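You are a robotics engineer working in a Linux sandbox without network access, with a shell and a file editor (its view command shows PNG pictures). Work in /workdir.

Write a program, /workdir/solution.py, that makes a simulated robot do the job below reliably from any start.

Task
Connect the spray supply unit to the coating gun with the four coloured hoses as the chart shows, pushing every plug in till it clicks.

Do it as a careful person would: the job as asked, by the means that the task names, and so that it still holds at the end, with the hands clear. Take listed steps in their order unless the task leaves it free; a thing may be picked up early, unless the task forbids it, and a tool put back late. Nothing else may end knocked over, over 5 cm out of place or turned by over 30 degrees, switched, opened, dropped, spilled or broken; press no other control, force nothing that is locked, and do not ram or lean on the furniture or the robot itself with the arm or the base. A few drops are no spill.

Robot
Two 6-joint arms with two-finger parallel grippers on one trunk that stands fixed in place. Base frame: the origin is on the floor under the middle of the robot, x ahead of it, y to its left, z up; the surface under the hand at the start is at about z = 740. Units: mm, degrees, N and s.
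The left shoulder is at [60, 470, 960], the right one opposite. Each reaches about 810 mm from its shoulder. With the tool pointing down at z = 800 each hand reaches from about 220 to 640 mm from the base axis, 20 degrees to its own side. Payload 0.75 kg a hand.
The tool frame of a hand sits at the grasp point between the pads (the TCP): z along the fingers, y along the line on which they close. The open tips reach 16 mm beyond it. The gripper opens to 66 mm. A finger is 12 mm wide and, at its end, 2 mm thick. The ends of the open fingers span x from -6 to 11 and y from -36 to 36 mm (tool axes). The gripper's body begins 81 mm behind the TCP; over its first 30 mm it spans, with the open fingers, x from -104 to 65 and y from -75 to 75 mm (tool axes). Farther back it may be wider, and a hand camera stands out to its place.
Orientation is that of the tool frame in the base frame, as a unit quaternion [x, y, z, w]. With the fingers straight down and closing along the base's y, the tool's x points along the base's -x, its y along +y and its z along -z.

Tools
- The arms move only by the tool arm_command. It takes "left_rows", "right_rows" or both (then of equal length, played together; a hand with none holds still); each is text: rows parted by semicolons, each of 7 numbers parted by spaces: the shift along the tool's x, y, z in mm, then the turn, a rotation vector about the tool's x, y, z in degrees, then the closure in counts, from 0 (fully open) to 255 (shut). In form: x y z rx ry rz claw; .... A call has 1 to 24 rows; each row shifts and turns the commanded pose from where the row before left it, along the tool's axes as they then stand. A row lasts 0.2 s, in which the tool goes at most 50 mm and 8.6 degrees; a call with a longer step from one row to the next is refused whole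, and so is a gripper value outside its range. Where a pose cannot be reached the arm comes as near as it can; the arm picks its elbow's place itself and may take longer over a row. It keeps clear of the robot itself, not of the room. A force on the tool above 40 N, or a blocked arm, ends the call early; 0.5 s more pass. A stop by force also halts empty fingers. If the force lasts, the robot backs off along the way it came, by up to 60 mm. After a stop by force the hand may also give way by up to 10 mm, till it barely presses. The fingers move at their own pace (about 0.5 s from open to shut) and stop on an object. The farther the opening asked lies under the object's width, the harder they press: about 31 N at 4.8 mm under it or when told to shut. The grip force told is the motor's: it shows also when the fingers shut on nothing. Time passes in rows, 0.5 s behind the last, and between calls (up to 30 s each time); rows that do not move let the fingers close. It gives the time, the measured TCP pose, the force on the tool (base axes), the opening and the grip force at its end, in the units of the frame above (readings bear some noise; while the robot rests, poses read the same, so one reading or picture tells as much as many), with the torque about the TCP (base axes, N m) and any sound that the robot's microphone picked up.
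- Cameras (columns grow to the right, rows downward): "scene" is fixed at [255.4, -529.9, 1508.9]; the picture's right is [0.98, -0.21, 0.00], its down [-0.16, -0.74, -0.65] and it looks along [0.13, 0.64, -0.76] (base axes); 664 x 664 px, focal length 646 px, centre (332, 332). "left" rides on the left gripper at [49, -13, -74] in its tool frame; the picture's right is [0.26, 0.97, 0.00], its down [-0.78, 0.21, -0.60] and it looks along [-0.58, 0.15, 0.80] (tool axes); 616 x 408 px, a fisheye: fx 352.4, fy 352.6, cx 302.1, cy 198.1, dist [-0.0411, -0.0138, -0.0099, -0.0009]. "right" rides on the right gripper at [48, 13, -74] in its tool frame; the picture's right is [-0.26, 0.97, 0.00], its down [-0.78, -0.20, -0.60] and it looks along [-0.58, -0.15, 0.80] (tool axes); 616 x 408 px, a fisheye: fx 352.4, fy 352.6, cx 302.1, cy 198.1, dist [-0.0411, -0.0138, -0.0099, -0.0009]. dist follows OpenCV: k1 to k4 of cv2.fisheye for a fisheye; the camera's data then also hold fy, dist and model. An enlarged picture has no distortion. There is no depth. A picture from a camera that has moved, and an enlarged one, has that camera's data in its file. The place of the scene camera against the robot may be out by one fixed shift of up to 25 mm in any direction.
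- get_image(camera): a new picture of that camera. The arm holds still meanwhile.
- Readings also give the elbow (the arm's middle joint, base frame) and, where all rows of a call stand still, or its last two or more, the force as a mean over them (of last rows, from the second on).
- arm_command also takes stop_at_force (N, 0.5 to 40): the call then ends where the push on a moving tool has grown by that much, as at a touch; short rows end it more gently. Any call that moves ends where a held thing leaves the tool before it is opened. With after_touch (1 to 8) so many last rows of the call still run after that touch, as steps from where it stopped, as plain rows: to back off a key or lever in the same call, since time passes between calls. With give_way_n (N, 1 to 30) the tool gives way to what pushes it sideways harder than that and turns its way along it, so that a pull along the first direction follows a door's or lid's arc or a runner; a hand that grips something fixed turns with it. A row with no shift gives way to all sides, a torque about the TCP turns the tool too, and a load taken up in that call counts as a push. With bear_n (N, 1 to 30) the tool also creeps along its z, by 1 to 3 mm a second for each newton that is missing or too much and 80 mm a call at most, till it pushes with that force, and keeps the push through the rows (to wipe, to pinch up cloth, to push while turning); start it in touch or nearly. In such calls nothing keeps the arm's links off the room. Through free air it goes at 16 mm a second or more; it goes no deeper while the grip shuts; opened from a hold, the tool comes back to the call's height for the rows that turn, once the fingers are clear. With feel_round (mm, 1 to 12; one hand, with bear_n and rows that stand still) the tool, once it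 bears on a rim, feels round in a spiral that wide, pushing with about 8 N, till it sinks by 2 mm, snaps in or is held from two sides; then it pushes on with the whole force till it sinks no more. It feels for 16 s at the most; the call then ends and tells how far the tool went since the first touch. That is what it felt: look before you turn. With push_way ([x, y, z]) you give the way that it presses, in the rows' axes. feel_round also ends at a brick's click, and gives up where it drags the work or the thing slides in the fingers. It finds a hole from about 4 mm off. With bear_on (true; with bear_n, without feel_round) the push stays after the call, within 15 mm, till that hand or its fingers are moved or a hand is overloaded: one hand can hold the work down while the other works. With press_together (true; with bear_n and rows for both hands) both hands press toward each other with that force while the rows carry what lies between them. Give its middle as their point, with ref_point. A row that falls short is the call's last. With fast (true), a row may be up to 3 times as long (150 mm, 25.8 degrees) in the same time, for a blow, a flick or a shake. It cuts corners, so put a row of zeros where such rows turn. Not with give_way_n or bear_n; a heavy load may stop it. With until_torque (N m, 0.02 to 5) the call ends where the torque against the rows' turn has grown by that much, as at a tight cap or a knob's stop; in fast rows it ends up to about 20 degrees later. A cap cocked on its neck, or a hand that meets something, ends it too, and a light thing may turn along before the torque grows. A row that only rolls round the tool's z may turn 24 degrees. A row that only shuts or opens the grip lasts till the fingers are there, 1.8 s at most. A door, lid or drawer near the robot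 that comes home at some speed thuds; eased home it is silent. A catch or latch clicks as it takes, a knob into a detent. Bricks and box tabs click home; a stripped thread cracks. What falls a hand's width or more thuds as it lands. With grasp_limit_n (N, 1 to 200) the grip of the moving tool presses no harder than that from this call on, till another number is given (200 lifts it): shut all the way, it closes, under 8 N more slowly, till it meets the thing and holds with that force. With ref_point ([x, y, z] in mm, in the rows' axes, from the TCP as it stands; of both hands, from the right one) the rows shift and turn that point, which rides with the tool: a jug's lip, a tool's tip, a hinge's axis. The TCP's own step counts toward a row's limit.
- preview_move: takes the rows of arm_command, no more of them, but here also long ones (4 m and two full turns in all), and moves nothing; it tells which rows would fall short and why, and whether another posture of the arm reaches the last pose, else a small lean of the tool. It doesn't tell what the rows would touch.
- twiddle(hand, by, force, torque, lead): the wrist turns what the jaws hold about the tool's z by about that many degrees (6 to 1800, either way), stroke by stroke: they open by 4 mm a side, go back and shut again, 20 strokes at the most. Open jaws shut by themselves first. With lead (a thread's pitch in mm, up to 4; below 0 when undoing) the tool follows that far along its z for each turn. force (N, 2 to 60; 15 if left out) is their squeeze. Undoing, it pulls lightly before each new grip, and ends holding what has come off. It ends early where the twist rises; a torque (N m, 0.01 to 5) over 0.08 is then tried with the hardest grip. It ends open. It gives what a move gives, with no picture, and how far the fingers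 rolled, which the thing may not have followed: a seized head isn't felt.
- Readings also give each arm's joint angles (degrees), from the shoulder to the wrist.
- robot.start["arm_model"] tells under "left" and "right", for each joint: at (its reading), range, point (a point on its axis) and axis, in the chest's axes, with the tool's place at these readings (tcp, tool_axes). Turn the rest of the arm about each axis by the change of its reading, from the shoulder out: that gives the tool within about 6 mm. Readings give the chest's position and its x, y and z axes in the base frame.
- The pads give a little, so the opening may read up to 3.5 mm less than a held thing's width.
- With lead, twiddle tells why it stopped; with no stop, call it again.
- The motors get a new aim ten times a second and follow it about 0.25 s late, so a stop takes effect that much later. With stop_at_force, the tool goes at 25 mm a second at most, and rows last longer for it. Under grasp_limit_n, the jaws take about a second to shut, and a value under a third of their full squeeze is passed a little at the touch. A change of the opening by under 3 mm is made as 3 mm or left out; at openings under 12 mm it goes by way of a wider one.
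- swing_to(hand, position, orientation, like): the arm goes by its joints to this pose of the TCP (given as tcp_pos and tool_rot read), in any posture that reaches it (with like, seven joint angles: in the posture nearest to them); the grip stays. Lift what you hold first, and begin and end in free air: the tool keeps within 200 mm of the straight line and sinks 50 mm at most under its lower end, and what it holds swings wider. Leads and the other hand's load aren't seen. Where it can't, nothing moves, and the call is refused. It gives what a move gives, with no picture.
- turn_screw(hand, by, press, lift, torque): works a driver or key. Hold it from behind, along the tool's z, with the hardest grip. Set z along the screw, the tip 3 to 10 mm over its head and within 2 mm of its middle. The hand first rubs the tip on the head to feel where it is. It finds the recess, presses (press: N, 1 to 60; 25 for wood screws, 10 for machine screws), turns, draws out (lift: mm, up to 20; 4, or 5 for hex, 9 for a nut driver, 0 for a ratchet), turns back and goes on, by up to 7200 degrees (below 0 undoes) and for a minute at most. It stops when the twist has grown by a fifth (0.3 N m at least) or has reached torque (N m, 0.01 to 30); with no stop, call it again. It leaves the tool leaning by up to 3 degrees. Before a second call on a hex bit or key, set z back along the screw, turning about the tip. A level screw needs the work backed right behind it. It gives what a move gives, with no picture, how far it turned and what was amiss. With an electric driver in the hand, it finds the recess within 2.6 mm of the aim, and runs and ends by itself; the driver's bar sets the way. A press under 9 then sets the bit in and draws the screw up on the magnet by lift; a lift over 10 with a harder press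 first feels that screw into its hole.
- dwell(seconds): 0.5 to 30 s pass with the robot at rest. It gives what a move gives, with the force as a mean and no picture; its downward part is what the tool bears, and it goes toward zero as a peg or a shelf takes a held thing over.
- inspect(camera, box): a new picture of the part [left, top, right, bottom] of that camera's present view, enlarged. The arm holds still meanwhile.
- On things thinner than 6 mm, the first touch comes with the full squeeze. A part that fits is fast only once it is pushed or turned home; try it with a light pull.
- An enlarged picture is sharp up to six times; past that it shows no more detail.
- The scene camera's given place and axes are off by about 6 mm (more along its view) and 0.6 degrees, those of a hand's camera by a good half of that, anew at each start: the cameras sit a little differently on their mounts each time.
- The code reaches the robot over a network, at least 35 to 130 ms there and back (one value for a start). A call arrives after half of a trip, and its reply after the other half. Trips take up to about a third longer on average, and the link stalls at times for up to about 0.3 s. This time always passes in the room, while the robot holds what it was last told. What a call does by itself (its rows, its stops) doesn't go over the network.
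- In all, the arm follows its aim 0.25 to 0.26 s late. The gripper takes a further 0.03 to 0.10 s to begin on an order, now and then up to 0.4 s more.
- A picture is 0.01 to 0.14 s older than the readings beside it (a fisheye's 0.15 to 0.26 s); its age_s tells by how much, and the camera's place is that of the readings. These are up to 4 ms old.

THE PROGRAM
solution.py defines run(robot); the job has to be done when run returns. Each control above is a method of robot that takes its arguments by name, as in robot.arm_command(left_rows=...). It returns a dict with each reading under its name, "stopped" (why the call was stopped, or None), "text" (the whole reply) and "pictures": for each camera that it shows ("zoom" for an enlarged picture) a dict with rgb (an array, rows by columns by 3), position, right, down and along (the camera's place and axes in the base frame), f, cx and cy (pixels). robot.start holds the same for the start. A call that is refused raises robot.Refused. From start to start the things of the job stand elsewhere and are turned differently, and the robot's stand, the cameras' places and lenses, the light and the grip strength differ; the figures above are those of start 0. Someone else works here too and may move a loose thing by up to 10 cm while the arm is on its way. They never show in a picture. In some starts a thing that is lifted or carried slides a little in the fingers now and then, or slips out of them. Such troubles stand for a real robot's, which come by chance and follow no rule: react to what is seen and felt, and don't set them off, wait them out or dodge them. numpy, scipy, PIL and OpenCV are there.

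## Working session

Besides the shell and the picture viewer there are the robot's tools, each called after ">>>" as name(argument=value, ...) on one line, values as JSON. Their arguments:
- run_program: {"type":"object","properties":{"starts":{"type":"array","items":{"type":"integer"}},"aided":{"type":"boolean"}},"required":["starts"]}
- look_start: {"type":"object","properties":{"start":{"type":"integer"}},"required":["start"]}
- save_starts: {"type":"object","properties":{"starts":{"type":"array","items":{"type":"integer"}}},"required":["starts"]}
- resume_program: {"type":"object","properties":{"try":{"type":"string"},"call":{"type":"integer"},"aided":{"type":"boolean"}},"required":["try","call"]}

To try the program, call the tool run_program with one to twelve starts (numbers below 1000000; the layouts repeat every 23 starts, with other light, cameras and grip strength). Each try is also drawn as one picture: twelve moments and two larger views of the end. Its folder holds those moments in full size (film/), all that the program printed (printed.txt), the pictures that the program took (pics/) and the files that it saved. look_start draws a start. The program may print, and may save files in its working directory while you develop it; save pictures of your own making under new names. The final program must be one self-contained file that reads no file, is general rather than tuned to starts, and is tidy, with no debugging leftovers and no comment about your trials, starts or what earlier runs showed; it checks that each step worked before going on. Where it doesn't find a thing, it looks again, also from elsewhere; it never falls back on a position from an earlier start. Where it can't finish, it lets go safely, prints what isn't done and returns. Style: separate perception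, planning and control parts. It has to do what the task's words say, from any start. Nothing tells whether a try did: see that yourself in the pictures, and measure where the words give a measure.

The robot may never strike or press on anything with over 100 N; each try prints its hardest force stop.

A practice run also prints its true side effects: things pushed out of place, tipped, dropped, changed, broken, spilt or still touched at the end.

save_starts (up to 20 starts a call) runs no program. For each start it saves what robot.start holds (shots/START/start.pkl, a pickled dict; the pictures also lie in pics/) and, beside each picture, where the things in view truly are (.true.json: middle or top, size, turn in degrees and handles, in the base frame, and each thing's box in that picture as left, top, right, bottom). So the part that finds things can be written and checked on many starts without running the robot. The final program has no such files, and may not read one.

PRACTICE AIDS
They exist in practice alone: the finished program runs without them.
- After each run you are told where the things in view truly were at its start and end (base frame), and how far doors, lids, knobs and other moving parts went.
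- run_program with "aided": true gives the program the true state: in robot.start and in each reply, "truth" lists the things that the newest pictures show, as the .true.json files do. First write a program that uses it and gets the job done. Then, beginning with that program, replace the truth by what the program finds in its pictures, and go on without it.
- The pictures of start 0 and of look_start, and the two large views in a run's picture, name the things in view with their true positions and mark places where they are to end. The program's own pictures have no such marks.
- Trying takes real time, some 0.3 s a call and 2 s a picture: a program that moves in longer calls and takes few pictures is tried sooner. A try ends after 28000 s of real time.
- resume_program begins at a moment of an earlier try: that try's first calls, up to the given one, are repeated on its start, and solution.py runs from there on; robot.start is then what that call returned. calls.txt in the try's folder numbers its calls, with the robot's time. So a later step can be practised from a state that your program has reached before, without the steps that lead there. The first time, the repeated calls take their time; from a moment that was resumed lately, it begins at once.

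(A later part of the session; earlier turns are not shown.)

```bash
cd /workdir; cat parts/00_head.py parts/10_vision.py
```

```text
"""Connects the spray supply unit to the coating gun with four hoses, as the chart shows.

The file has three parts. Perception finds sockets, plugs and the chart in the pictures of the hand
cameras. Planning chooses hands, grasps and paths. Control moves the arms and checks every step.
Lengths are in mm and angles in degrees.
"""
import itertools
import re
from dataclasses import dataclass, field, replace
from functools import cached_property

import cv2
import numpy as np
from scipy.optimize import least_squares, linear_sum_assignment
from scipy.spatial.transform import Rotation

# The bench and the two units. The units face the robot; each has a row of four sockets.
TABLE = 740.0
SOCKET_Z = TABLE + 50.5
SOCKET_PITCH = 46.0
RING_RADIUS = {'supply': 10.3, 'gun': 10.0}  # the ring's dark rim shows only on the light face
UNIT_HALF_WIDTH = 107.0
UNIT_DEPTH = 110.0
UNIT_HEIGHT = {'supply': 110.0, 'gun': 90.0}
UNIT_TOP_LOAD = {'supply': (12.0, 125.0), 'gun': (15.0, 135.0)}  # gauges, gun: set back by, height

# A plug, in its own frame: the origin is the middle of the hexagon, x points to the tip.
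HEX_RADIUS = 8.5
HEX_HALF = 12.8
PLUG_HALF = 23.0
FERRULE_END = 4.25
HOSE_LENGTH = 470.0
COLOURS = ('blue', 'yellow', 'red', 'white')

# The gripper, in the tool frame.
TIP_Z = 16.0
TIP_X = (-1.3, 9.0)
FULL_OPENING = 66.0

X_AXIS, Y_AXIS, Z_AXIS = np.eye(3)


def unit_vector(v):
    return v / np.maximum(np.linalg.norm(v, axis=-1, keepdims=True), 1e-9)


def turn(vector):
    return Rotation.from_rotvec(vector, degrees=True).as_matrix()


def turn_of(matrix):
    return Rotation.from_matrix(matrix).as_rotvec(degrees=True)


def grid(*axes):
    return np.stack(np.meshgrid(*axes, indexing='ij'), -1).reshape(-1, len(axes)).astype(float)


@dataclass(frozen=True, eq=False)
class Pose:
    """A place and an orientation, or a stack of them."""
    p: np.ndarray
    R: np.ndarray = field(default_factory=lambda: np.eye(3))

    def __matmul__(self, other):
        return Pose(self.p + other.p @ self.R.T, self.R @ other.R)

    def inverse(self):
        return Pose(-self.p @ self.R, self.R.T)

    def place(self, points):
        return points @ np.swapaxes(self.R, -1, -2) + (self.p if self.p.ndim == 1 else self.p[:, None])

    def local(self, points):
        return (points - self.p) @ self.R

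    def shifted(self, by):
        return Pose(self.p + by, self.R)

    def varied(self, change):
        """The pose after a shift, then a yaw, pitch and roll, all in its own axes."""
        change = np.asarray(change, float)
        return self @ Pose(change[..., :3], Rotation.from_euler('ZYX', change[..., 3:], degrees=True).as_matrix())

    @property
    def heading(self):
        return np.degrees(np.arctan2(self.R[1, 0], self.R[0, 0]))

    @property
    def tilt(self):
        return np.degrees(np.arcsin(self.R[2, 0]))


@dataclass(frozen=True, eq=False)
class Box:
    """A block whose sides lie along the base axes."""
    low: np.ndarray
    high: np.ndarray

    def distance(self, points):
        gap = np.maximum(self.low - points, points - self.high)
        return np.linalg.norm(np.maximum(gap, 0), axis=-1) + np.minimum(gap.max(-1), 0)

    def planes(self, margin=0.0):
        return np.vstack([np.eye(3), -np.eye(3)]), np.r_[self.high, -self.low] + margin


# ======================================================================================================
# Perception
# ======================================================================================================

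def ramp(value, low, high):
    return np.clip((value - low) / (high - low), 0, 1)


def sample(image, pixels):
    """The image's values at these pixels, which may come in an array of any shape."""
    flat = pixels.reshape(-1, 2).astype(np.float32)
    padded = np.resize(flat, (len(flat) // 1000 + 1, 1000, 2)) if len(flat) else np.zeros((1, 1, 2), np.float32)
    values = cv2.remap(image, padded, None, cv2.INTER_LINEAR, borderMode=cv2.BORDER_REPLICATE)
    return values.reshape(-1, *image.shape[2:])[:len(flat)].reshape(pixels.shape[:-1] + image.shape[2:])


def hidden_by(planes, eye, points):
    """Whether the line from the eye to each point passes through the convex body inside the planes."""
    normals, offsets = planes
    room = offsets - normals @ eye
    rate = (points - eye) @ normals.T
    at = room / np.where(np.abs(rate) < 1e-9, 1e-9, rate)
    return np.where(rate < 0, at, 0).max(-1).clip(0) < np.where(rate >= 0, at, 1).min(-1).clip(None, 1)


def finger_planes(opening, side, margin):
    """One finger as a wedge, in the tool frame; side is +1 or -1."""
    normals = np.array([[0, 0, 1], [0, -side, -0.105], [0, side, 0.46], [-1, 0, 0.39], [1, 0, 0.34], [0, 0, -1]])
    at_tip = np.array([0, -opening / 2, opening / 2 + 2, -TIP_X[0], TIP_X[1], TIP_Z + 62])
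    return normals, at_tip + normals[:, 2] * TIP_Z + margin


class View:
    """A picture of a hand camera, with the poses of that camera and of its hand."""

    def __init__(self, picture, hand, mount, opening):
        self.picture, self.hand, self.mount, self.opening = picture, hand, mount, opening
        self.rgb = picture['rgb']
        self.camera = hand @ mount
        self.eye = self.camera.p
        self.focal = np.array([picture['f'], picture.get('fy', picture['f'])])
        self.centre = np.array([picture['cx'], picture['cy']])
        self.bend = np.r_[picture['dist'][::-1], 1] if picture.get('model') == 'fisheye' else None

    def from_hand(self, hand):
        return View(self.picture, hand, self.mount, self.opening)

    def project(self, points):
        local = self.camera.local(points)
        if self.bend is None:
            return local[..., :2] / np.maximum(local[..., 2:], 1) * self.focal + self.centre
        angle = np.minimum(np.arctan2(np.hypot(local[..., :1], local[..., 1:2]), local[..., 2:]), 1.3)
        return unit_vector(local[..., :2]) * angle * np.polyval(self.bend, angle ** 2) * self.focal + self.centre

    def ray(self, pixels):
        flat = (np.asarray(pixels, float) - self.centre) / self.focal
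        angle = radius = np.linalg.norm(flat, axis=-1, keepdims=True)
        if self.bend is None:
            angle = np.arctan(radius)
        else:
            for _ in range(8):
                angle = np.minimum(radius / np.polyval(self.bend, angle ** 2), 1.3)
        return np.concatenate([unit_vector(flat) * np.sin(angle), np.cos(angle)], -1) @ self.camera.R.T

    def at_height(self, pixels, z):
        ray = self.ray(pixels)
        return self.eye + ray * (z - self.eye[2]) / np.minimum(ray[..., 2:], -1e-3)

    def scale(self, point):
        """Pixels to a millimetre at the point."""
        return self.focal[0] / np.linalg.norm(point - self.eye)

    def shows(self, points, boxes=(), margin=1.0):
        """Whether each point is in the picture, and not behind a finger or one of the boxes."""
        pixels = self.project(points)
        seen = ((pixels > 2) & (pixels < np.array(self.rgb.shape[1::-1]) - 3)).all(-1)
        for side in (1, -1):
            seen &= ~hidden_by(finger_planes(self.opening, side, margin), self.mount.p, self.hand.local(points))
        for box in boxes:
            seen &= ~hidden_by(box.planes(), self.eye, points)
        return seen

    @cached_property
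    def tone(self):
        return cv2.GaussianBlur(np.sqrt(self.rgb.astype(np.float32) / 255 + 0.02), (0, 0), 1.0)

    @cached_property
    def goldness(self):
        red, green, blue = cv2.split(cv2.GaussianBlur(self.rgb.astype(np.float32), (0, 0), 0.7))
        return (np.minimum(red, green) - blue) / (green + 20)

    @cached_property
    def colours(self):
        """For each hose colour, how much each pixel looks like it, from 0 to 1. Brass counts as yellow."""
        red, green, blue = cv2.split(cv2.GaussianBlur(self.rgb.astype(np.float32), (0, 0), 0.7))
        maps = {'yellow': ramp(self.goldness, 0.2, 0.42) * ramp(green / (red + 1), 0.45, 0.6),
                'red': ramp((red - np.maximum(green, blue)) / (red + 20), 0.25, 0.42),
                'blue': ramp((blue - np.maximum(green, 1.25 * red)) / (blue + 20), 0.1, 0.25)}
        darkest = np.minimum(np.minimum(red, green), blue)
        tint = 1 - darkest / (np.maximum(np.maximum(red, green), blue) + 1)
        size = int(np.clip(36 * self.focal[0] / (self.eye[2] - TABLE), 15, 401))
        ground = cv2.morphologyEx(darkest, cv2.MORPH_OPEN, np.ones((size, size), np.uint8))
        ground = np.maximum(ground, 0.75 * np.median(darkest[green > 1.12 * red + 3].tolist() or [80]))
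        maps['white'] = ramp(darkest / ground, 1.15, 1.45) * ramp(tint, 0.24, 0.15) * ramp(green / (red + 1), 1.2, 1.1)
        return maps


# ----- Fitting outlines to the edges in a picture

def line(start, end, count):
    """Points along a straight edge, clear of its ends, with their tangents."""
    start, end = np.asarray(start, float), np.asarray(end, float)
    along = np.linspace(0.1, 0.9, count)[:, None]
    return np.hstack([start + along * (end - start), np.tile(unit_vector(end - start), (count, 1))])


def arc(centre, radius, first, second, angles):
    """Points along a circle, with their tangents."""
    cos, sin = np.cos(np.radians(angles))[:, None], np.sin(np.radians(angles))[:, None]
    return np.hstack([centre + radius * (cos * first + sin * second), cos * second - sin * first])


def projected_outline(view, pose, outline):
    pixels = view.project(pose.place(outline[:, :3]))
    along = unit_vector(view.project(pose.place(outline[:, :3] + 0.1 * outline[:, 3:])) - pixels)
    return pixels, along[..., ::-1] * [-1, 1]


def nearest_edges(image, pixels, normals, reach, faint):
    """How far along each normal the likeliest edge lies, in pixels, and its strength from 0 to 1."""
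    steps = np.arange(-reach - 2, reach + 2.01, 0.5)
    tangents = normals[:, None, ::-1] * [1, -1]
    rows = pixels[:, None] + normals[:, None] * steps[:, None]
    values = sum(sample(image, rows + side * tangents) for side in (-2, 0, 2)) / 3
    rise = np.linalg.norm(values[:, 6:] - values[:, :-6], axis=2)
    offsets = (steps[6:] + steps[:-6])[1:-1] / 2
    before, here, after = rise[:, :-2], rise[:, 1:-1], rise[:, 2:]
    strength = ((here >= before) & (here >= after)) * here ** 2 / (here ** 2 + faint ** 2)
    best = np.arange(len(pixels)), (strength * np.exp(-(offsets / reach) ** 2)).argmax(1)
    bend = np.minimum(before[best] - 2 * here[best] + after[best], -1e-6)
    return offsets[best[1]] + np.clip(0.25 * (before[best] - after[best]) / bend, -0.5, 0.5), strength[best]


def fit_outline(view, outline_at, prior, spread, change, reaches, faint=0.035):
    """Moves an outline onto the picture's edges.

    The pose is the prior after a change (see Pose.varied) whose parts are expected within spread.
    outline_at(pose) gives the edges that can be seen; reaches tells how far to look in each round, in mm.
    An edge with the contrast faint counts half. Returns the pose and the share of the outline that lies on edges.
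    """
    change, spread = np.array(change, float), np.array(spread, float)
    scale = view.scale(prior.p)
    support = 0.0
    for reach in np.maximum(np.array(reaches) * scale, 1.5):
        outline = outline_at(prior.varied(change))
        if len(outline) < 12:
            return prior, 0.0
        pixels, normals = projected_outline(view, prior.varied(change), outline)
        offsets, strength = nearest_edges(view.tone, pixels, normals, reach, faint)
        targets = pixels + normals * offsets[:, None]
        noise = max(reach / 4, 0.5)
        for _ in range(4):
            trials = prior.varied(change + np.vstack([np.zeros(6), 0.01 * np.eye(6)]))
            misses = ((view.project(trials.place(outline[:, :3])) - targets) * normals).sum(-1) / noise
            slopes = (misses[1:] - misses[0]) / 0.01
            weights = 0.5 * strength / (1 + misses[0] ** 2)
            change -= np.linalg.solve((slopes * weights) @ slopes.T + np.diag(spread ** -2),
                                      (slopes * weights) @ misses[0] + change / spread ** 2)
        support = np.mean(strength * np.exp(-(misses[0] * noise / max(0.15 * scale, 1.0)) ** 2))
    return prior.varied(change), support


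# ----- The camera's place on the hand

def fingertip_outline(opening, side):
    """The edges of the fingertips that the camera sees; it sits on the side -side of the tool's y."""
    (front, back), half = TIP_X, opening / 2
    edges = [line((back, side * half, TIP_Z), (back + 6.3, side * half, TIP_Z - 20), 10),
             line((back, -side * (half + 1), TIP_Z), (back + 4.4, -side * (half + 2.4), TIP_Z - 14), 10)]
    for y in (half, -half):
        edges += [line((back, y, TIP_Z), (front, y, TIP_Z), 8),
                  line((front, y, TIP_Z), (front - 2.8, y, TIP_Z - 14), 10)]
    return np.vstack(edges)


def measure_mount(views):
    """The camera's true pose in the tool frame, from where the open fingertips show in the views."""
    mount = views[0].mount
    outline = fingertip_outline(views[0].opening, -np.sign(mount.p[1]))
    own = [View(view.picture, Pose(np.zeros(3)), mount, view.opening) for view in views]
    shifts = grid(*[np.arange(-9, 9.1, 0.75)] * 3)
    normals = projected_outline(own[0], own[0].hand, outline)[1]
    pixels = own[0].project(outline[:, :3] + shifts[:, None])
    score = 0
    for view in own:
        rise = np.linalg.norm(sample(view.tone, pixels + 2 * normals) - sample(view.tone, pixels - 2 * normals), axis=-1)
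        score = score + (rise / (rise + 0.05)).mean(1)
    start = np.r_[shifts[score.argmax()], 0, 0, 0]
    fits = [fit_outline(view, lambda pose: outline, view.hand, [4, 4, 4, 0.01, 0.01, 0.01], start, [1, 0.7, 0.5])
            for view in own]
    best = max(support for _, support in fits)
    return mount.shifted(-np.median([pose.p for pose, support in fits if support > 0.8 * best], axis=0))


# ----- Sockets

def find_rings(view, centre, half_size, hidden=None):
    """The brass rings of the sockets, as points in the upright plane through centre, the clearest first."""
    ys, zs = (np.arange(-half, half + 0.1) for half in half_size)
    points = centre + grid([0], ys, zs).reshape(len(ys), len(zs), 3)
    seen = view.shows(points) if hidden is None else view.shows(points) & ~hidden(points)
    pixels = view.project(points)
    gold, light = sample(view.goldness, pixels).clip(0, 0.6), sample(view.tone[..., 0], pixels)
    radius = np.hypot(*np.mgrid[-18:19, -18:19])

    def mean(image, inner, outer):
        kernel = ((radius >= inner) & (radius <= outer)).astype(np.float32)
        share, total = (cv2.filter2D(part.astype(np.float32), -1, kernel / kernel.sum(), borderType=cv2.BORDER_CONSTANT)
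                        for part in (seen, image * seen))
        return total / np.maximum(share, 1e-3), share

    (hole, hole_seen), (ring, ring_seen) = mean(light, 0, 2.3), mean(light, 5.5, 9)
    score = (mean(gold, 5.5, 9)[0] - mean(gold, 14, 17)[0]) * (0.4 + ramp(hole / (ring + 0.01), 1, 0.5)) * (hole < 0.97 * ring)
    score = (score * (hole_seen > 0.5) * (ring_seen > 0.5)).astype(np.float32)
    peaks = (score > 0.11) & (score == cv2.dilate(score, np.ones((25, 25), np.uint8)))
    return points[peaks][np.argsort(-score[peaks])]


def fit_ring(view, guess, radius, hidden):
    """The middle of a socket's ring, ranged by its size, and how well the ring's outline fits."""
    circle = arc(np.zeros(3), radius, Y_AXIS, Z_AXIS, np.arange(0, 360, 3.0))

    def outline_at(pose):
        points = pose.place(circle[:, :3])
        return circle[view.shows(points) & ~hidden(points)]

    pose, support = fit_outline(view, outline_at, Pose(guess), [6, 6, 6, 1, 1, 0.1], np.zeros(6),
                                [2, 1.4, 1, 0.7, 0.6], faint=0.15)
    return pose.p, support


# ----- Plugs

def lying(place, heading):
    return Pose(np.array(place, float), turn([0, 0, heading]))


def round_plug(plug, margin):
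    """The corners of a block round the plug."""
    return plug.place(grid([-1, 1], [-1, 1], [-1, 1]) * (np.array([PLUG_HALF, HEX_RADIUS, 0]) + margin * np.array([1, 1, 0.5])))


def behind_plug(view, plug):
    """A test for whether the plug hides points from the view."""
    half = np.array([PLUG_HALF - 4, HEX_RADIUS, HEX_RADIUS])
    planes = Box(-half - 8 * X_AXIS, half - 5 * X_AXIS).planes(0.7)
    return lambda points: hidden_by(planes, plug.local(view.eye), plug.local(points))


def plug_match(view, colour, poses, boxes=()):
    """How well the picture's colours fit a plug in each of a stack of poses, from about 0 to 1."""
    axis, sight = poses.R[:, :, 0], unit_vector(poses.p - view.eye)
    side = np.cross(axis, sight)
    sin = np.linalg.norm(side, axis=1, keepdims=True).clip(0.25)
    side, bulge = side / sin, np.sqrt(1 - sin ** 2) / sin
    from_behind = (axis * sight).sum(1, keepdims=True) > 0

    def seen_as(name, along, across):
        along = np.broadcast_to(along, (len(axis), np.shape(along)[-1]))
        points = (poses.p[:, None, None] + along[:, :, None, None] * axis[:, None, None]
                  + np.array(across)[:, None] * side[:, None, None]).reshape(len(axis), -1, 3)
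        seen = view.shows(points, boxes, margin=0.5)
        values = sample(view.colours[name], view.project(points))
        return ((values * seen).sum(1) + 0.3) / (seen.sum(1) + 0.6), seen.mean(1)

    front = HEX_HALF + 6.5 * bulge
    rear = np.where(from_behind, -HEX_HALF + 7.5 * bulge, -HEX_HALF - 6.5 * bulge)
    body, shown = seen_as(colour, rear + 2 + np.linspace(0, 1, 6) * (front - rear - 4), [-5.5, -2.5, 0, 2.5, 5.5])
    beside = seen_as(colour, np.linspace(-9, 11, 5), [-11.5, -10, 10, 11.5])[0]
    ahead = seen_as(colour, front + np.array([2.5, 5]) / sin, [-6, -4.5, 4.5, 6])[0]
    neck = seen_as(colour, np.minimum(rear, -HEX_HALF - 5 * bulge) - [5, 8], [-8.5, -7.5, 7.5, 8.5])[0]
    ferrule = seen_as('yellow', np.minimum(rear, -HEX_HALF + 3 * bulge) - [2.5, 4.5, 6.5], [-2.5, 0, 2.5])[0]
    hose = seen_as(colour, np.array([-27, -31, -35]), [-2, 0, 2])[0]
    return (body * (0.4 + 0.4 * ferrule + 0.2 * hose) - 0.4 * beside - 0.3 * ahead - 0.1 * neck) * ramp(shown, 0.3, 0.7)


def best_match(view, colour, prior, spread, boxes=(), rounds=5):
    """Narrows a random search round the prior. Returns the best change (see Pose.varied) and its match."""
    rng = np.random.default_rng(0)
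    spread = np.array(spread, float)
    middle, width = np.zeros(6), spread
    for _ in range(rounds):
        changes = middle + width * rng.standard_normal((300, 6))
        scores = plug_match(view, colour, prior.varied(changes), boxes) - 0.01 * ((changes / spread) ** 2).sum(1)
        elite = changes[np.argsort(-scores)[:25]]
        middle, width = elite.mean(0), elite.std(0) + 0.08 * spread
    return middle, plug_match(view, colour, prior.varied(middle[None]), boxes)[0]


def find_plugs(view, colour, boxes, area=lambda places: True):
    """The plugs of this colour that lie on the table in the area, roughly: (pose, match), the clearest first."""
    thickness = cv2.distanceTransform((view.colours[colour] > 0.5).astype(np.uint8), cv2.DIST_L2, 5)
    thickness = cv2.GaussianBlur(thickness, (0, 0), 1.5)
    pixels = np.argwhere((thickness > 2) & (thickness == cv2.dilate(thickness, np.ones((7, 7), np.uint8))))
    places = view.at_height(pixels[:, ::-1], TABLE + HEX_RADIUS)
    ranges = np.linalg.norm(places - view.eye, axis=1)
    radii = thickness[tuple(pixels.T)] * ranges / view.focal[0]
    likely = (radii > 4.6) & (radii < 15) & (ranges < 2 * (view.eye[2] - TABLE) + 60)
    likely &= view.shows(places, boxes) & area(places)
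    starts = grid([-4, 0, 4], [-4, 0, 4], [0], np.arange(0, 360, 15), [0], [0])
    found, tried = [], []
    for place in places[likely][np.argsort(-radii[likely])]:
        if len(tried) == 10 or any(np.linalg.norm(place - other) < 12 for other in tried):
            continue
        tried.append(place)
        scores = plug_match(view, colour, Pose(place).varied(starts), boxes)
        if scores.max() > 0.3:
            prior = Pose(place).varied(starts[scores.argmax()])
            change, match = best_match(view, colour, prior, [4, 3, 0.5, 10, 1, 0.1], boxes, rounds=4)
            found.append((prior.varied(change), match))
    found.sort(key=lambda plug: -plug[1])
    return [(pose, match) for k, (pose, match) in enumerate(found)
            if match > 0.55 and all(np.linalg.norm(pose.p - other.p) > 25 for other, _ in found[:k])]


def plug_outline(view, pose):
    """The edges of the hexagon and of the ferrule's end that the view shows."""
    eye = pose.local(view.eye)
    angles = np.radians(np.arange(0, 360, 60))
    corners = HEX_RADIUS * np.c_[0 * angles, np.sin(angles), np.cos(angles)]
    middles = (corners + np.roll(corners, -1, 0)) / 2
    facing = ((eye - middles) * middles).sum(1) > 0
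    half = HEX_HALF * X_AXIS
    edges = []
    for k, corner in enumerate(corners):
        if facing[k] or facing[k - 1]:
            edges.append(line(corner - half, corner + half, 12))
        if facing[k]:
            edges += [line(corner + end, corners[(k + 1) % 6] + end, 7) for end in (half, -half)]
    up = unit_vector(eye * [0, 1, 1])
    edges.append(arc(-(PLUG_HALF - 0.4) * X_AXIS, FERRULE_END, up, np.cross(X_AXIS, up), np.linspace(-70, 70, 10)))
    edges = np.vstack(edges)
    return edges[view.shows(pose.place(edges[:, :3]), margin=0.4)]


def fit_plug(view, colour, prior, spread, boxes=()):
    """The exact pose of a plug near the prior, how well its edges fit and how well its colours do."""
    spread = np.r_[spread, 1e3]
    rough = best_match(view, colour, prior, np.r_[spread[:5], 0.1], boxes)[0]
    fits = []
    for start, roll in itertools.product((rough[:5], np.zeros(5)), (0, 15, 30, 45)):
        pose, support = fit_outline(view, lambda at: plug_outline(view, at), prior, spread, np.r_[start, roll],
                                    [2.5, 2, 1.4, 1, 0.6, 0.4])
        fits.append((pose, support, plug_match(view, colour, pose.varied(np.zeros((1, 6))), boxes)[0]))
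    return max(fits, key=lambda fit: fit[1] + 0.5 * fit[2])
```

```bash
cd /workdir; cat parts/12_bench.py parts/20_plan.py
```

```text
def clutter(view, colour, plug, boxes):
    """What else lies round a plug: points on the tops of the other hoses and plugs."""
    steps = np.arange(-64, 64.1, 1.0)
    level = lying([*plug.p[:2], plug.p[2] - 3], plug.heading)
    local = grid(steps, steps, [0]).reshape(len(steps), len(steps), 3)
    points = level.place(local)
    body = Box(np.array([-PLUG_HALF, -HEX_RADIUS, -HEX_RADIUS]), np.array([PLUG_HALF, HEX_RADIUS, HEX_RADIUS]))
    seen = view.shows(points, boxes) & ~hidden_by(body.planes(1.0), plug.local(view.eye), plug.local(points))
    own_hose = (local[..., 0] < -15) & (np.abs(local[..., 1]) < 3 - 0.2 * local[..., 0])
    pixels = view.project(points)
    found = []
    for name, image in view.colours.items():
        covered = (sample(image, pixels) > 0.6) & seen & ~(own_hose & (name == colour))
        inside = cv2.distanceTransform(covered.astype(np.uint8), cv2.DIST_L2, 3)
        thick = cv2.dilate((inside > 6).astype(np.uint8), np.ones((9, 9), np.uint8))
        top = np.where(thick, np.minimum(6 + 2 * inside, 15), np.minimum(3 + 2 * inside, 7)) - 4.5
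        found.append((points + top[..., None] * Z_AXIS)[::2, ::2][inside[::2, ::2] > 1.2])
    return np.vstack(found)


def socket_row(view, unit):
    """The longest row of the unit's sockets in the view, from left to right. The supply unit has the light face."""
    found = []
    for ahead in (140, 175, 220, 275, 340):
        rings = find_rings(view, np.array([view.eye[0] + ahead, view.eye[1], SOCKET_Z]), (300, 80))
        found += [ring for ring in view.at_height(view.project(rings), SOCKET_Z)
                  if 0.8 < (ring[0] - view.eye[0]) / ahead < 1.25 and all(np.linalg.norm(ring - other) > 15 for other in found)]
    rings = []
    for ring in sorted(found, key=lambda point: -point[1]):
        light, beside = (np.median(sample(view.tone[..., 1], view.project(ring + grid([0], ys, [-2, 0, 2]))))
                         for ys in ([-7, 7], [-20, 20]))
        if (beside > 0.88 * light) == (unit == 'supply'):
            rings.append(ring)
    rows = []
    for ring in rings:
        row = next((row for row in rows if abs(row[-1][1] - ring[1] - SOCKET_PITCH) < 6
                    and abs(row[-1][0] - ring[0]) < 11), None)
        if row is None:
            rows.append([ring])
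        else:
            row.append(ring)
    return np.array(max(rows, key=len, default=[]))


class Bench:
    """Where the two units stand, and how each hand truly lies against its readings."""

    def __init__(self):
        self.middles = {}
        self.errors = {side: Pose(np.zeros(3)) for side in ('left', 'right')}
        self.sightings = []

    def socket(self, unit, index):
        return np.array([*self.middles[unit], SOCKET_Z]) + (1.5 - index) * SOCKET_PITCH * Y_AXIS

    def true_pose(self, side, read):
        return Pose(read.p + self.errors[side].p, self.errors[side].R @ read.R)

    def read_pose(self, side, true):
        return Pose(true.p - self.errors[side].p, self.errors[side].R.T @ true.R)

    def boxes(self):
        boxes = []
        for unit, (x, y) in self.middles.items():
            for set_back, height in ((0, UNIT_HEIGHT[unit]), UNIT_TOP_LOAD[unit]):
                boxes.append(Box(np.array([x + set_back, y - UNIT_HALF_WIDTH + set_back, TABLE - 50]),
                                 np.array([x + UNIT_DEPTH, y + UNIT_HALF_WIDTH - set_back, TABLE + height])))
        return boxes

    def add_rings(self, side, view, unit, rings):
        """Takes in a unit's rings as a hand saw them (a whole row the first time), and fits everything anew."""
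        self.middles.setdefault(unit, rings.mean(0)[:2])
        indices = np.round(1.5 + (self.middles[unit][1] - rings[:, 1]) / SOCKET_PITCH) if len(rings) < 4 else range(4)
        self.sightings.append((side, view, self.read_pose(side, view.hand), [(unit, index) for index in indices],
                               view.project(rings)))
        units = list(self.middles)

        def misses(values):
            for side_, error in zip(self.errors, values[:12].reshape(2, 6)):
                self.errors[side_] = Pose(error[:3], turn(error[3:]))
            self.middles = dict(zip(units, values[12:].reshape(-1, 2)))
            parts = [values[:12] / np.tile([4, 4, 4, 4, 4, 6], 2)]
            for side_, seen, read, names, pixels in self.sightings:
                moved = seen.from_hand(self.true_pose(side_, read))
                parts.append((moved.project(np.array([self.socket(*name) for name in names])) - pixels).ravel() / 1.5)
            return np.concatenate(parts)

        misses(least_squares(misses, np.r_[np.zeros(12), np.ravel([self.middles[name] for name in units])]).x)


# ======================================================================================================
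# Planning
# ======================================================================================================

def tool_axes(yaw, pitch, roll=0.0):
    """The tool's orientation. At yaw 0 a held plug points ahead; pitch leans the fingertips that way."""
    angles = np.stack(np.broadcast_arrays(yaw, roll, np.negative(pitch)), -1)
    return Rotation.from_euler('ZXY', angles, degrees=True).as_matrix() * [-1, 1, -1]


class Chain:
    """The joints of one arm."""
    MOVING = [0, 1, 3, 4, 5, 6]
    MARGIN = np.array([8, 5, 8, 8, 8, 4])
    LONGEST_REACH = 580.0  # from the shoulder to the wrist; farther out, friction swamps the force reading
    HAND_LENGTH = 200.0

    def __init__(self, start, side):
        model = start['arm_model'][side]
        chest = Pose(np.array(start['chest position'], float), np.array(start['chest axes'], float).T)
        self.side = side
        self.outward = 1 if side == 'left' else -1
        self.rest = np.array(model['at'], float)[self.MOVING]
        self.limits = np.array(model['range'], float)[self.MOVING]
        self.points = chest.place(np.array(model['point'], float)[self.MOVING])
        self.axes = unit_vector(np.array(model['axis'], float)[self.MOVING] @ chest.R.T)
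        self.tool = chest @ Pose(np.array(model['tcp'], float),
                                 Rotation.from_matrix(np.transpose(model['tool_axes'])).as_matrix())
        self.shoulder = np.array([60, self.outward * 470, 960.0])

    def forward(self, joints):
        """The tool's pose, and how it changes with each joint."""
        link, axes, points = Pose(np.zeros(3)), [], []
        for axis, point, angle in zip(self.axes, self.points, np.radians(joints - self.rest)):
            axes.append(link.R @ axis)
            points.append(link.place(point))
            swing = cv2.Rodrigues(axis * angle)[0]
            link = link @ Pose(point - swing @ point, swing)
        tool = link @ self.tool
        return tool, np.hstack([np.cross(axes, tool.p - np.array(points)), self.HAND_LENGTH * np.array(axes)]).T

    def solve(self, pose, joints):
        """The joint angles for a pose, nearest to the given ones, and by how much they miss it."""
        for _ in range(25):
            tool, slopes = self.forward(joints)
            error = np.r_[pose.p - tool.p, self.HAND_LENGTH * cv2.Rodrigues(pose.R @ tool.R.T)[0].ravel()]
            miss = np.linalg.norm(error)
            if miss < 0.01:
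                break
            step = slopes.T @ np.linalg.solve(slopes @ slopes.T + min(4 * miss, 400) * np.eye(6), error)
            joints = joints + np.degrees(step) * min(1, 0.3 / np.abs(step).max())
        return joints, miss

    def angles(self, pose):
        """Yaw, pitch and roll of the tool, with the yaw in the range that this wrist can turn through."""
        yaw, roll, pitch = Rotation.from_matrix(pose.R * [-1, 1, -1]).as_euler('ZXY', degrees=True)
        lowest = -180 - 40 * self.outward
        return np.array([(yaw - lowest) % 360 + lowest, -pitch, roll])

    def between(self, start, end, stride):
        """Poses from start to end, at most a stride and 7 degrees apart."""
        first, last = self.angles(start), self.angles(end)
        count = int(max(np.linalg.norm(end.p - start.p) / stride, np.abs(last - first).sum() / 7)) + 1
        return [Pose(start.p + (end.p - start.p) * part, tool_axes(*(first + (last - first) * part)))
                for part in np.arange(1, count + 1) / count]

    def stretch(self, pose):
        return np.linalg.norm(pose.p - self.HAND_LENGTH * pose.R[..., 2] - self.shoulder, axis=-1)

    def reaches(self, pose):
        if self.stretch(pose) > self.LONGEST_REACH:
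            return False
        joints = self.rest
        for waypoint in self.between(self.tool, pose, 1e3)[::-6][::-1]:
            joints, miss = self.solve(waypoint, joints)
        return miss < 1 and np.all((joints > self.limits[:, 0] + self.MARGIN) & (joints < self.limits[:, 1] - self.MARGIN))


def hand_points(opening):
    """Points on the fingers, the rail, the camera and the motor, in the tool frame."""
    parts = [grid([-26, 0, 26], np.linspace(-76, 76, 17), [-72, -102]),
             grid([-45, -70, -95, -120], [-30, 0, 30], [-90, -140]),
             grid([45, 68], [-28, 0, 28], [-68, -100]),
             grid([-42, 42], [-42, 42], [-130, -165, -200])]
    for height in (0, 4, 9, 16, 24, 34, 44, 54, 64, 74):
        rise = min(height, 64)
        outer = opening / 2 + 2 + min(0.44 * height, 25)
        parts.append(grid(np.linspace(TIP_X[0] - 1 - 0.38 * rise, TIP_X[1] + 1 + 0.34 * rise, 3),
                          [-outer, -opening / 2, opening / 2, outer], [TIP_Z - height]))
    return np.vstack(parts)


def clearance(hands, opening, boxes):
    """How far the hand stays from the boxes, in each of a stack of poses. Errors grow from the tips up."""
    points = hand_points(opening)
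    doubt = 0.03 * (TIP_Z - points[:, 2])
    placed = hands.place(points)
    return np.min([np.full(len(placed), 100.0)] + [(box.distance(placed) - doubt).min(-1) for box in boxes], axis=0)


def stacked(poses):
    return Pose(np.array([pose.p for pose in poses]), np.array([pose.R for pose in poses]))


def backed(hand, by):
    return hand.shifted(-by * hand.R[:, 2])


def viewpoint(chain, mount, target, distance, pitch):
    """A pose that the arm reaches, from which its camera sees the target between the fingers; or None."""
    for yaw, lean in itertools.product((0, -15, -30, -45, -60), (0, 12, -12)):
        axes = tool_axes(yaw * chain.outward, pitch + lean)
        hand = Pose(target - axes @ mount.place(distance * Z_AXIS), axes)
        if chain.reaches(hand):
            return hand
    return None


def route(chain, start, goal, opening, boxes):
    """Waypoints from start to goal: straight if they are close, otherwise up, over and down."""
    wanted = min(12, clearance(stacked([start, goal]), opening, boxes).min() - 1)
    near = np.linalg.norm(goal.p - start.p) < 60 and np.abs(chain.angles(goal) - chain.angles(start)).max() < 30
    for height in [0] * int(near) + [TABLE + 100, TABLE + 130, TABLE + 160]:
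        ends = [end.shifted(-unit_vector(end.R[:, 2] - Z_AXIS) * 1.03 * max(height - end.p[2], 0)) for end in (start, goal)]
        stops = [start, *ends, goal]
        path = [pose for a, b in zip(stops, stops[1:]) for pose in chain.between(a, b, 12)]
        if clearance(stacked(path), opening, boxes).min() >= wanted:
            break
    return [stop for stop, last in zip(stops[1:], stops) if stop is goal or np.linalg.norm(stop.p - last.p) > 1]


def seated(socket):
    """The pose of a plug that is home in the socket."""
    return Pose(socket - HEX_HALF * X_AXIS)


def plug_box(socket):
    return Box(socket - [HEX_HALF + PLUG_HALF, HEX_RADIUS, HEX_RADIUS], socket + [0, HEX_RADIUS, HEX_RADIUS])


@dataclass(frozen=True)
class Grasp:
    """A way to take a lying plug: by its hexagon, or by its hose right behind the ferrule."""
    skew: float
    pitch: float
    roll: float
    along: float
    opening: float

    @property
    def on_hose(self):
        return self.along < -PLUG_HALF

    @property
    def width(self):
        return 8.0 if self.on_hose else 18.0

    @cached_property
    def hand(self):
        """The hand's pose in the plug's frame as the fingers meet it, with their tips just over the table."""
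        axes = tool_axes(self.skew, self.pitch, self.roll)
        pad = np.array([np.mean(TIP_X), 0, TIP_Z])
        corners = grid(TIP_X, [-self.width / 2 - 1, self.width / 2 + 1], [TIP_Z]) - pad
        depth = ((corners @ axes.T)[:, 2].min() + 7.8) / -axes[2, 2]
        return Pose(self.along * X_AXIS - axes @ (pad - depth * Z_AXIS), axes)

    @cached_property
    def depth(self):
        return TIP_Z - self.hand.local(self.along * X_AXIS)[2]

    @property
    def rise(self):
        """How much farther back a rolled hand has to stay while its fingers are open."""
        return (self.opening - self.width) / 2 * np.tan(np.radians(abs(self.roll)))


def either_way(*values):
    return sorted({sign * value for value in values for sign in (1, -1)})


PLUGGING_GRASPS = [Grasp(*values) for values in itertools.product(
    either_way(0, 10, 20), (22, 15, 30, 38), either_way(0, 10, 18), (-3, -7, 2), (28, 22))]
SHIFTING_GRASPS = [Grasp(*values) for values in itertools.chain(
    itertools.product((0, 15, -15, 180), either_way(0, 15), either_way(0, 15, 25), either_way(0, 7), (26, 22)),
    itertools.product((0, 15, -15, 180), either_way(0, 15), either_way(0, 20, 30, 38), (-31,), (15,)))]


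def grasp_costs(grasps, plug, obstacles, boxes):
    """The hand's pose for each grasp, and a cost that grows with the risk of missing or of touching something."""
    level = lying(plug.p, plug.heading)
    hands = level @ stacked([backed(grasp.hand, grasp.rise) for grasp in grasps])
    costs = np.array([abs(grasp.skew) % 180 * (0.3 if grasp.opening < 25 else 0.12) + 0.08 * abs(grasp.roll)
                      + 2 * max((3 if grasp.on_hose else 5.5) - grasp.depth, 0) ** 2 + (grasp.opening < 25) + 2 * (grasp.skew == 180)
                      + 3 * grasp.on_hose for grasp in grasps])
    openings = np.array([grasp.opening for grasp in grasps])
    for opening in set(openings):
        some = openings == opening
        chosen = Pose(hands.p[some], hands.R[some])
        room = clearance(chosen, opening, boxes)
        costs[some] += 0.25 * np.clip(7 - room, 0, None) ** 2
        local = np.einsum('gpi,gij->gpj', obstacles - chosen.p[:, None], chosen.R)
        local[..., 1] = np.abs(local[..., 1])
        normals, offsets = (np.delete(part, 1, 0) for part in finger_planes(opening, 1, 1.0))
        costs[some] += 0.5 * (offsets - local @ normals.T).min(-1, initial=3).clip(0).sum(1)
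    return hands, costs


def plugging_pose(grip, socket, roll, short=0.0):
    """The hand's pose that holds the plug in the socket, or so much short of it; grip is the hand in the plug's frame."""
    return (seated(socket) @ Pose(np.zeros(3), turn([roll, 0, 0])) @ grip).shifted(-short * X_AXIS)


def best_roll(chain, grip, socket, boxes):
    """The roll about the plug's axis that suits the arm best for plugging, and its cost."""
    upright = -chain.angles(grip)[2]
    leans = np.arange(-40, 41, 5.0)
    hands = stacked([plugging_pose(grip, socket, upright + lean) for lean in leans])
    stretch = chain.stretch(hands)
    costs = (0.0015 * leans ** 2 + 0.05 * np.clip(stretch - 520, 0, None) + 100 * (stretch > chain.LONGEST_REACH - 5)
             + 0.25 * np.clip(5 - clearance(hands, 24, boxes), 0, None) ** 2)
    return upright + leans[costs.argmin()], costs.min()


@dataclass(frozen=True, eq=False)
class Plan:
    side: str
    grasp: Grasp
    cost: float
    plugs_in: bool


def first_reachable(chain, bench, grasps, hands, costs, plugs_in):
    for k in np.argsort(costs)[:150]:
        if costs[k] > 60:
            break
        hand = bench.read_pose(chain.side, Pose(hands.p[k], hands.R[k]))
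        if chain.reaches(hand) and chain.reaches(backed(hand, 70)):
            return Plan(chain.side, grasps[k], costs[k], plugs_in)
    return None


def plan_plugging(chain, bench, plug, obstacles, socket, boxes):
    """The best grasp with which this arm can take the plug and push it into the socket, if there is one."""
    hands, costs = grasp_costs(PLUGGING_GRASPS, plug, obstacles, boxes)
    plugging = {}
    for k, grasp in enumerate(PLUGGING_GRASPS):
        key = grasp.pitch, grasp.along
        if key not in plugging:
            held = replace(grasp, skew=0, pitch=grasp.pitch - plug.tilt, roll=0)
            plugging[key] = (best_roll(chain, held.hand, socket, boxes)[1] + 0.06 * abs(held.pitch - 22)
                             + 0.15 * abs(held.along + 3))
        costs[k] += plugging[key]
    costs += 0.03 * np.clip(chain.stretch(hands) - 530, 0, None) + 100 * (chain.stretch(hands) > chain.LONGEST_REACH)
    return first_reachable(chain, bench, PLUGGING_GRASPS, hands, costs, True)


def plan_shifting(chain, bench, plug, obstacles, boxes):
    """The best grasp with which this arm can move the plug to a better place, if there is one."""
    hands, costs = grasp_costs(SHIFTING_GRASPS, plug, obstacles, boxes)
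    costs += [0.05 * abs(grasp.pitch) + 0.1 * abs(grasp.along) * (not grasp.on_hose) for grasp in SHIFTING_GRASPS]
    costs += 0.03 * np.clip(chain.stretch(hands) - 530, 0, None) + 100 * (chain.stretch(hands) > chain.LONGEST_REACH)
    return first_reachable(chain, bench, SHIFTING_GRASPS, hands, costs, False)


def plan_spot(chains, carrier, bench, plug, grasp, overview, socket, boxes):
    """A clear place that the carrier reaches with the plug, and from which an arm can plug it in."""
    places = grid(socket[0] - np.arange(70, 200, 15), plug.p[1] + np.arange(-200, 201, 20), [TABLE + HEX_RADIUS])
    footprint = grid(np.arange(-30, 31, 4), np.arange(-24, 25, 4), [-3]) @ turn([0, 0, plug.heading]).T
    points = places[:, None] + footprint
    covered = np.max([sample(image, overview.project(points)) for image in overview.colours.values()], axis=0)
    costs = (60 * np.where(overview.shows(points), covered, 0.08).mean(1) + 0.015 * np.linalg.norm(places - plug.p, axis=1)
             + 0.1 * np.clip(np.abs(places[:, 1] - socket[1]) - max(abs(plug.p[1] - socket[1]), 100), 0, None))
    spots = [lying(place, plug.heading) for place in places]
    hands = stacked([spot @ grasp.hand for spot in spots])
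    costs += 100 * (carrier.stretch(hands) > carrier.LONGEST_REACH - 15)
    pluggers = [chain for chain in chains if best_roll(chain, PLUGGING_GRASPS[0].hand, socket, [])[1] < 50]
    costs += 0.1 * np.clip(np.min([chain.stretch(hands) for chain in pluggers or chains], axis=0) - 520, 0, None)
    for k in np.argsort(costs)[:12]:
        if carrier.reaches(bench.read_pose(carrier.side, spots[k] @ grasp.hand)):
            return spots[k]
    return None
```

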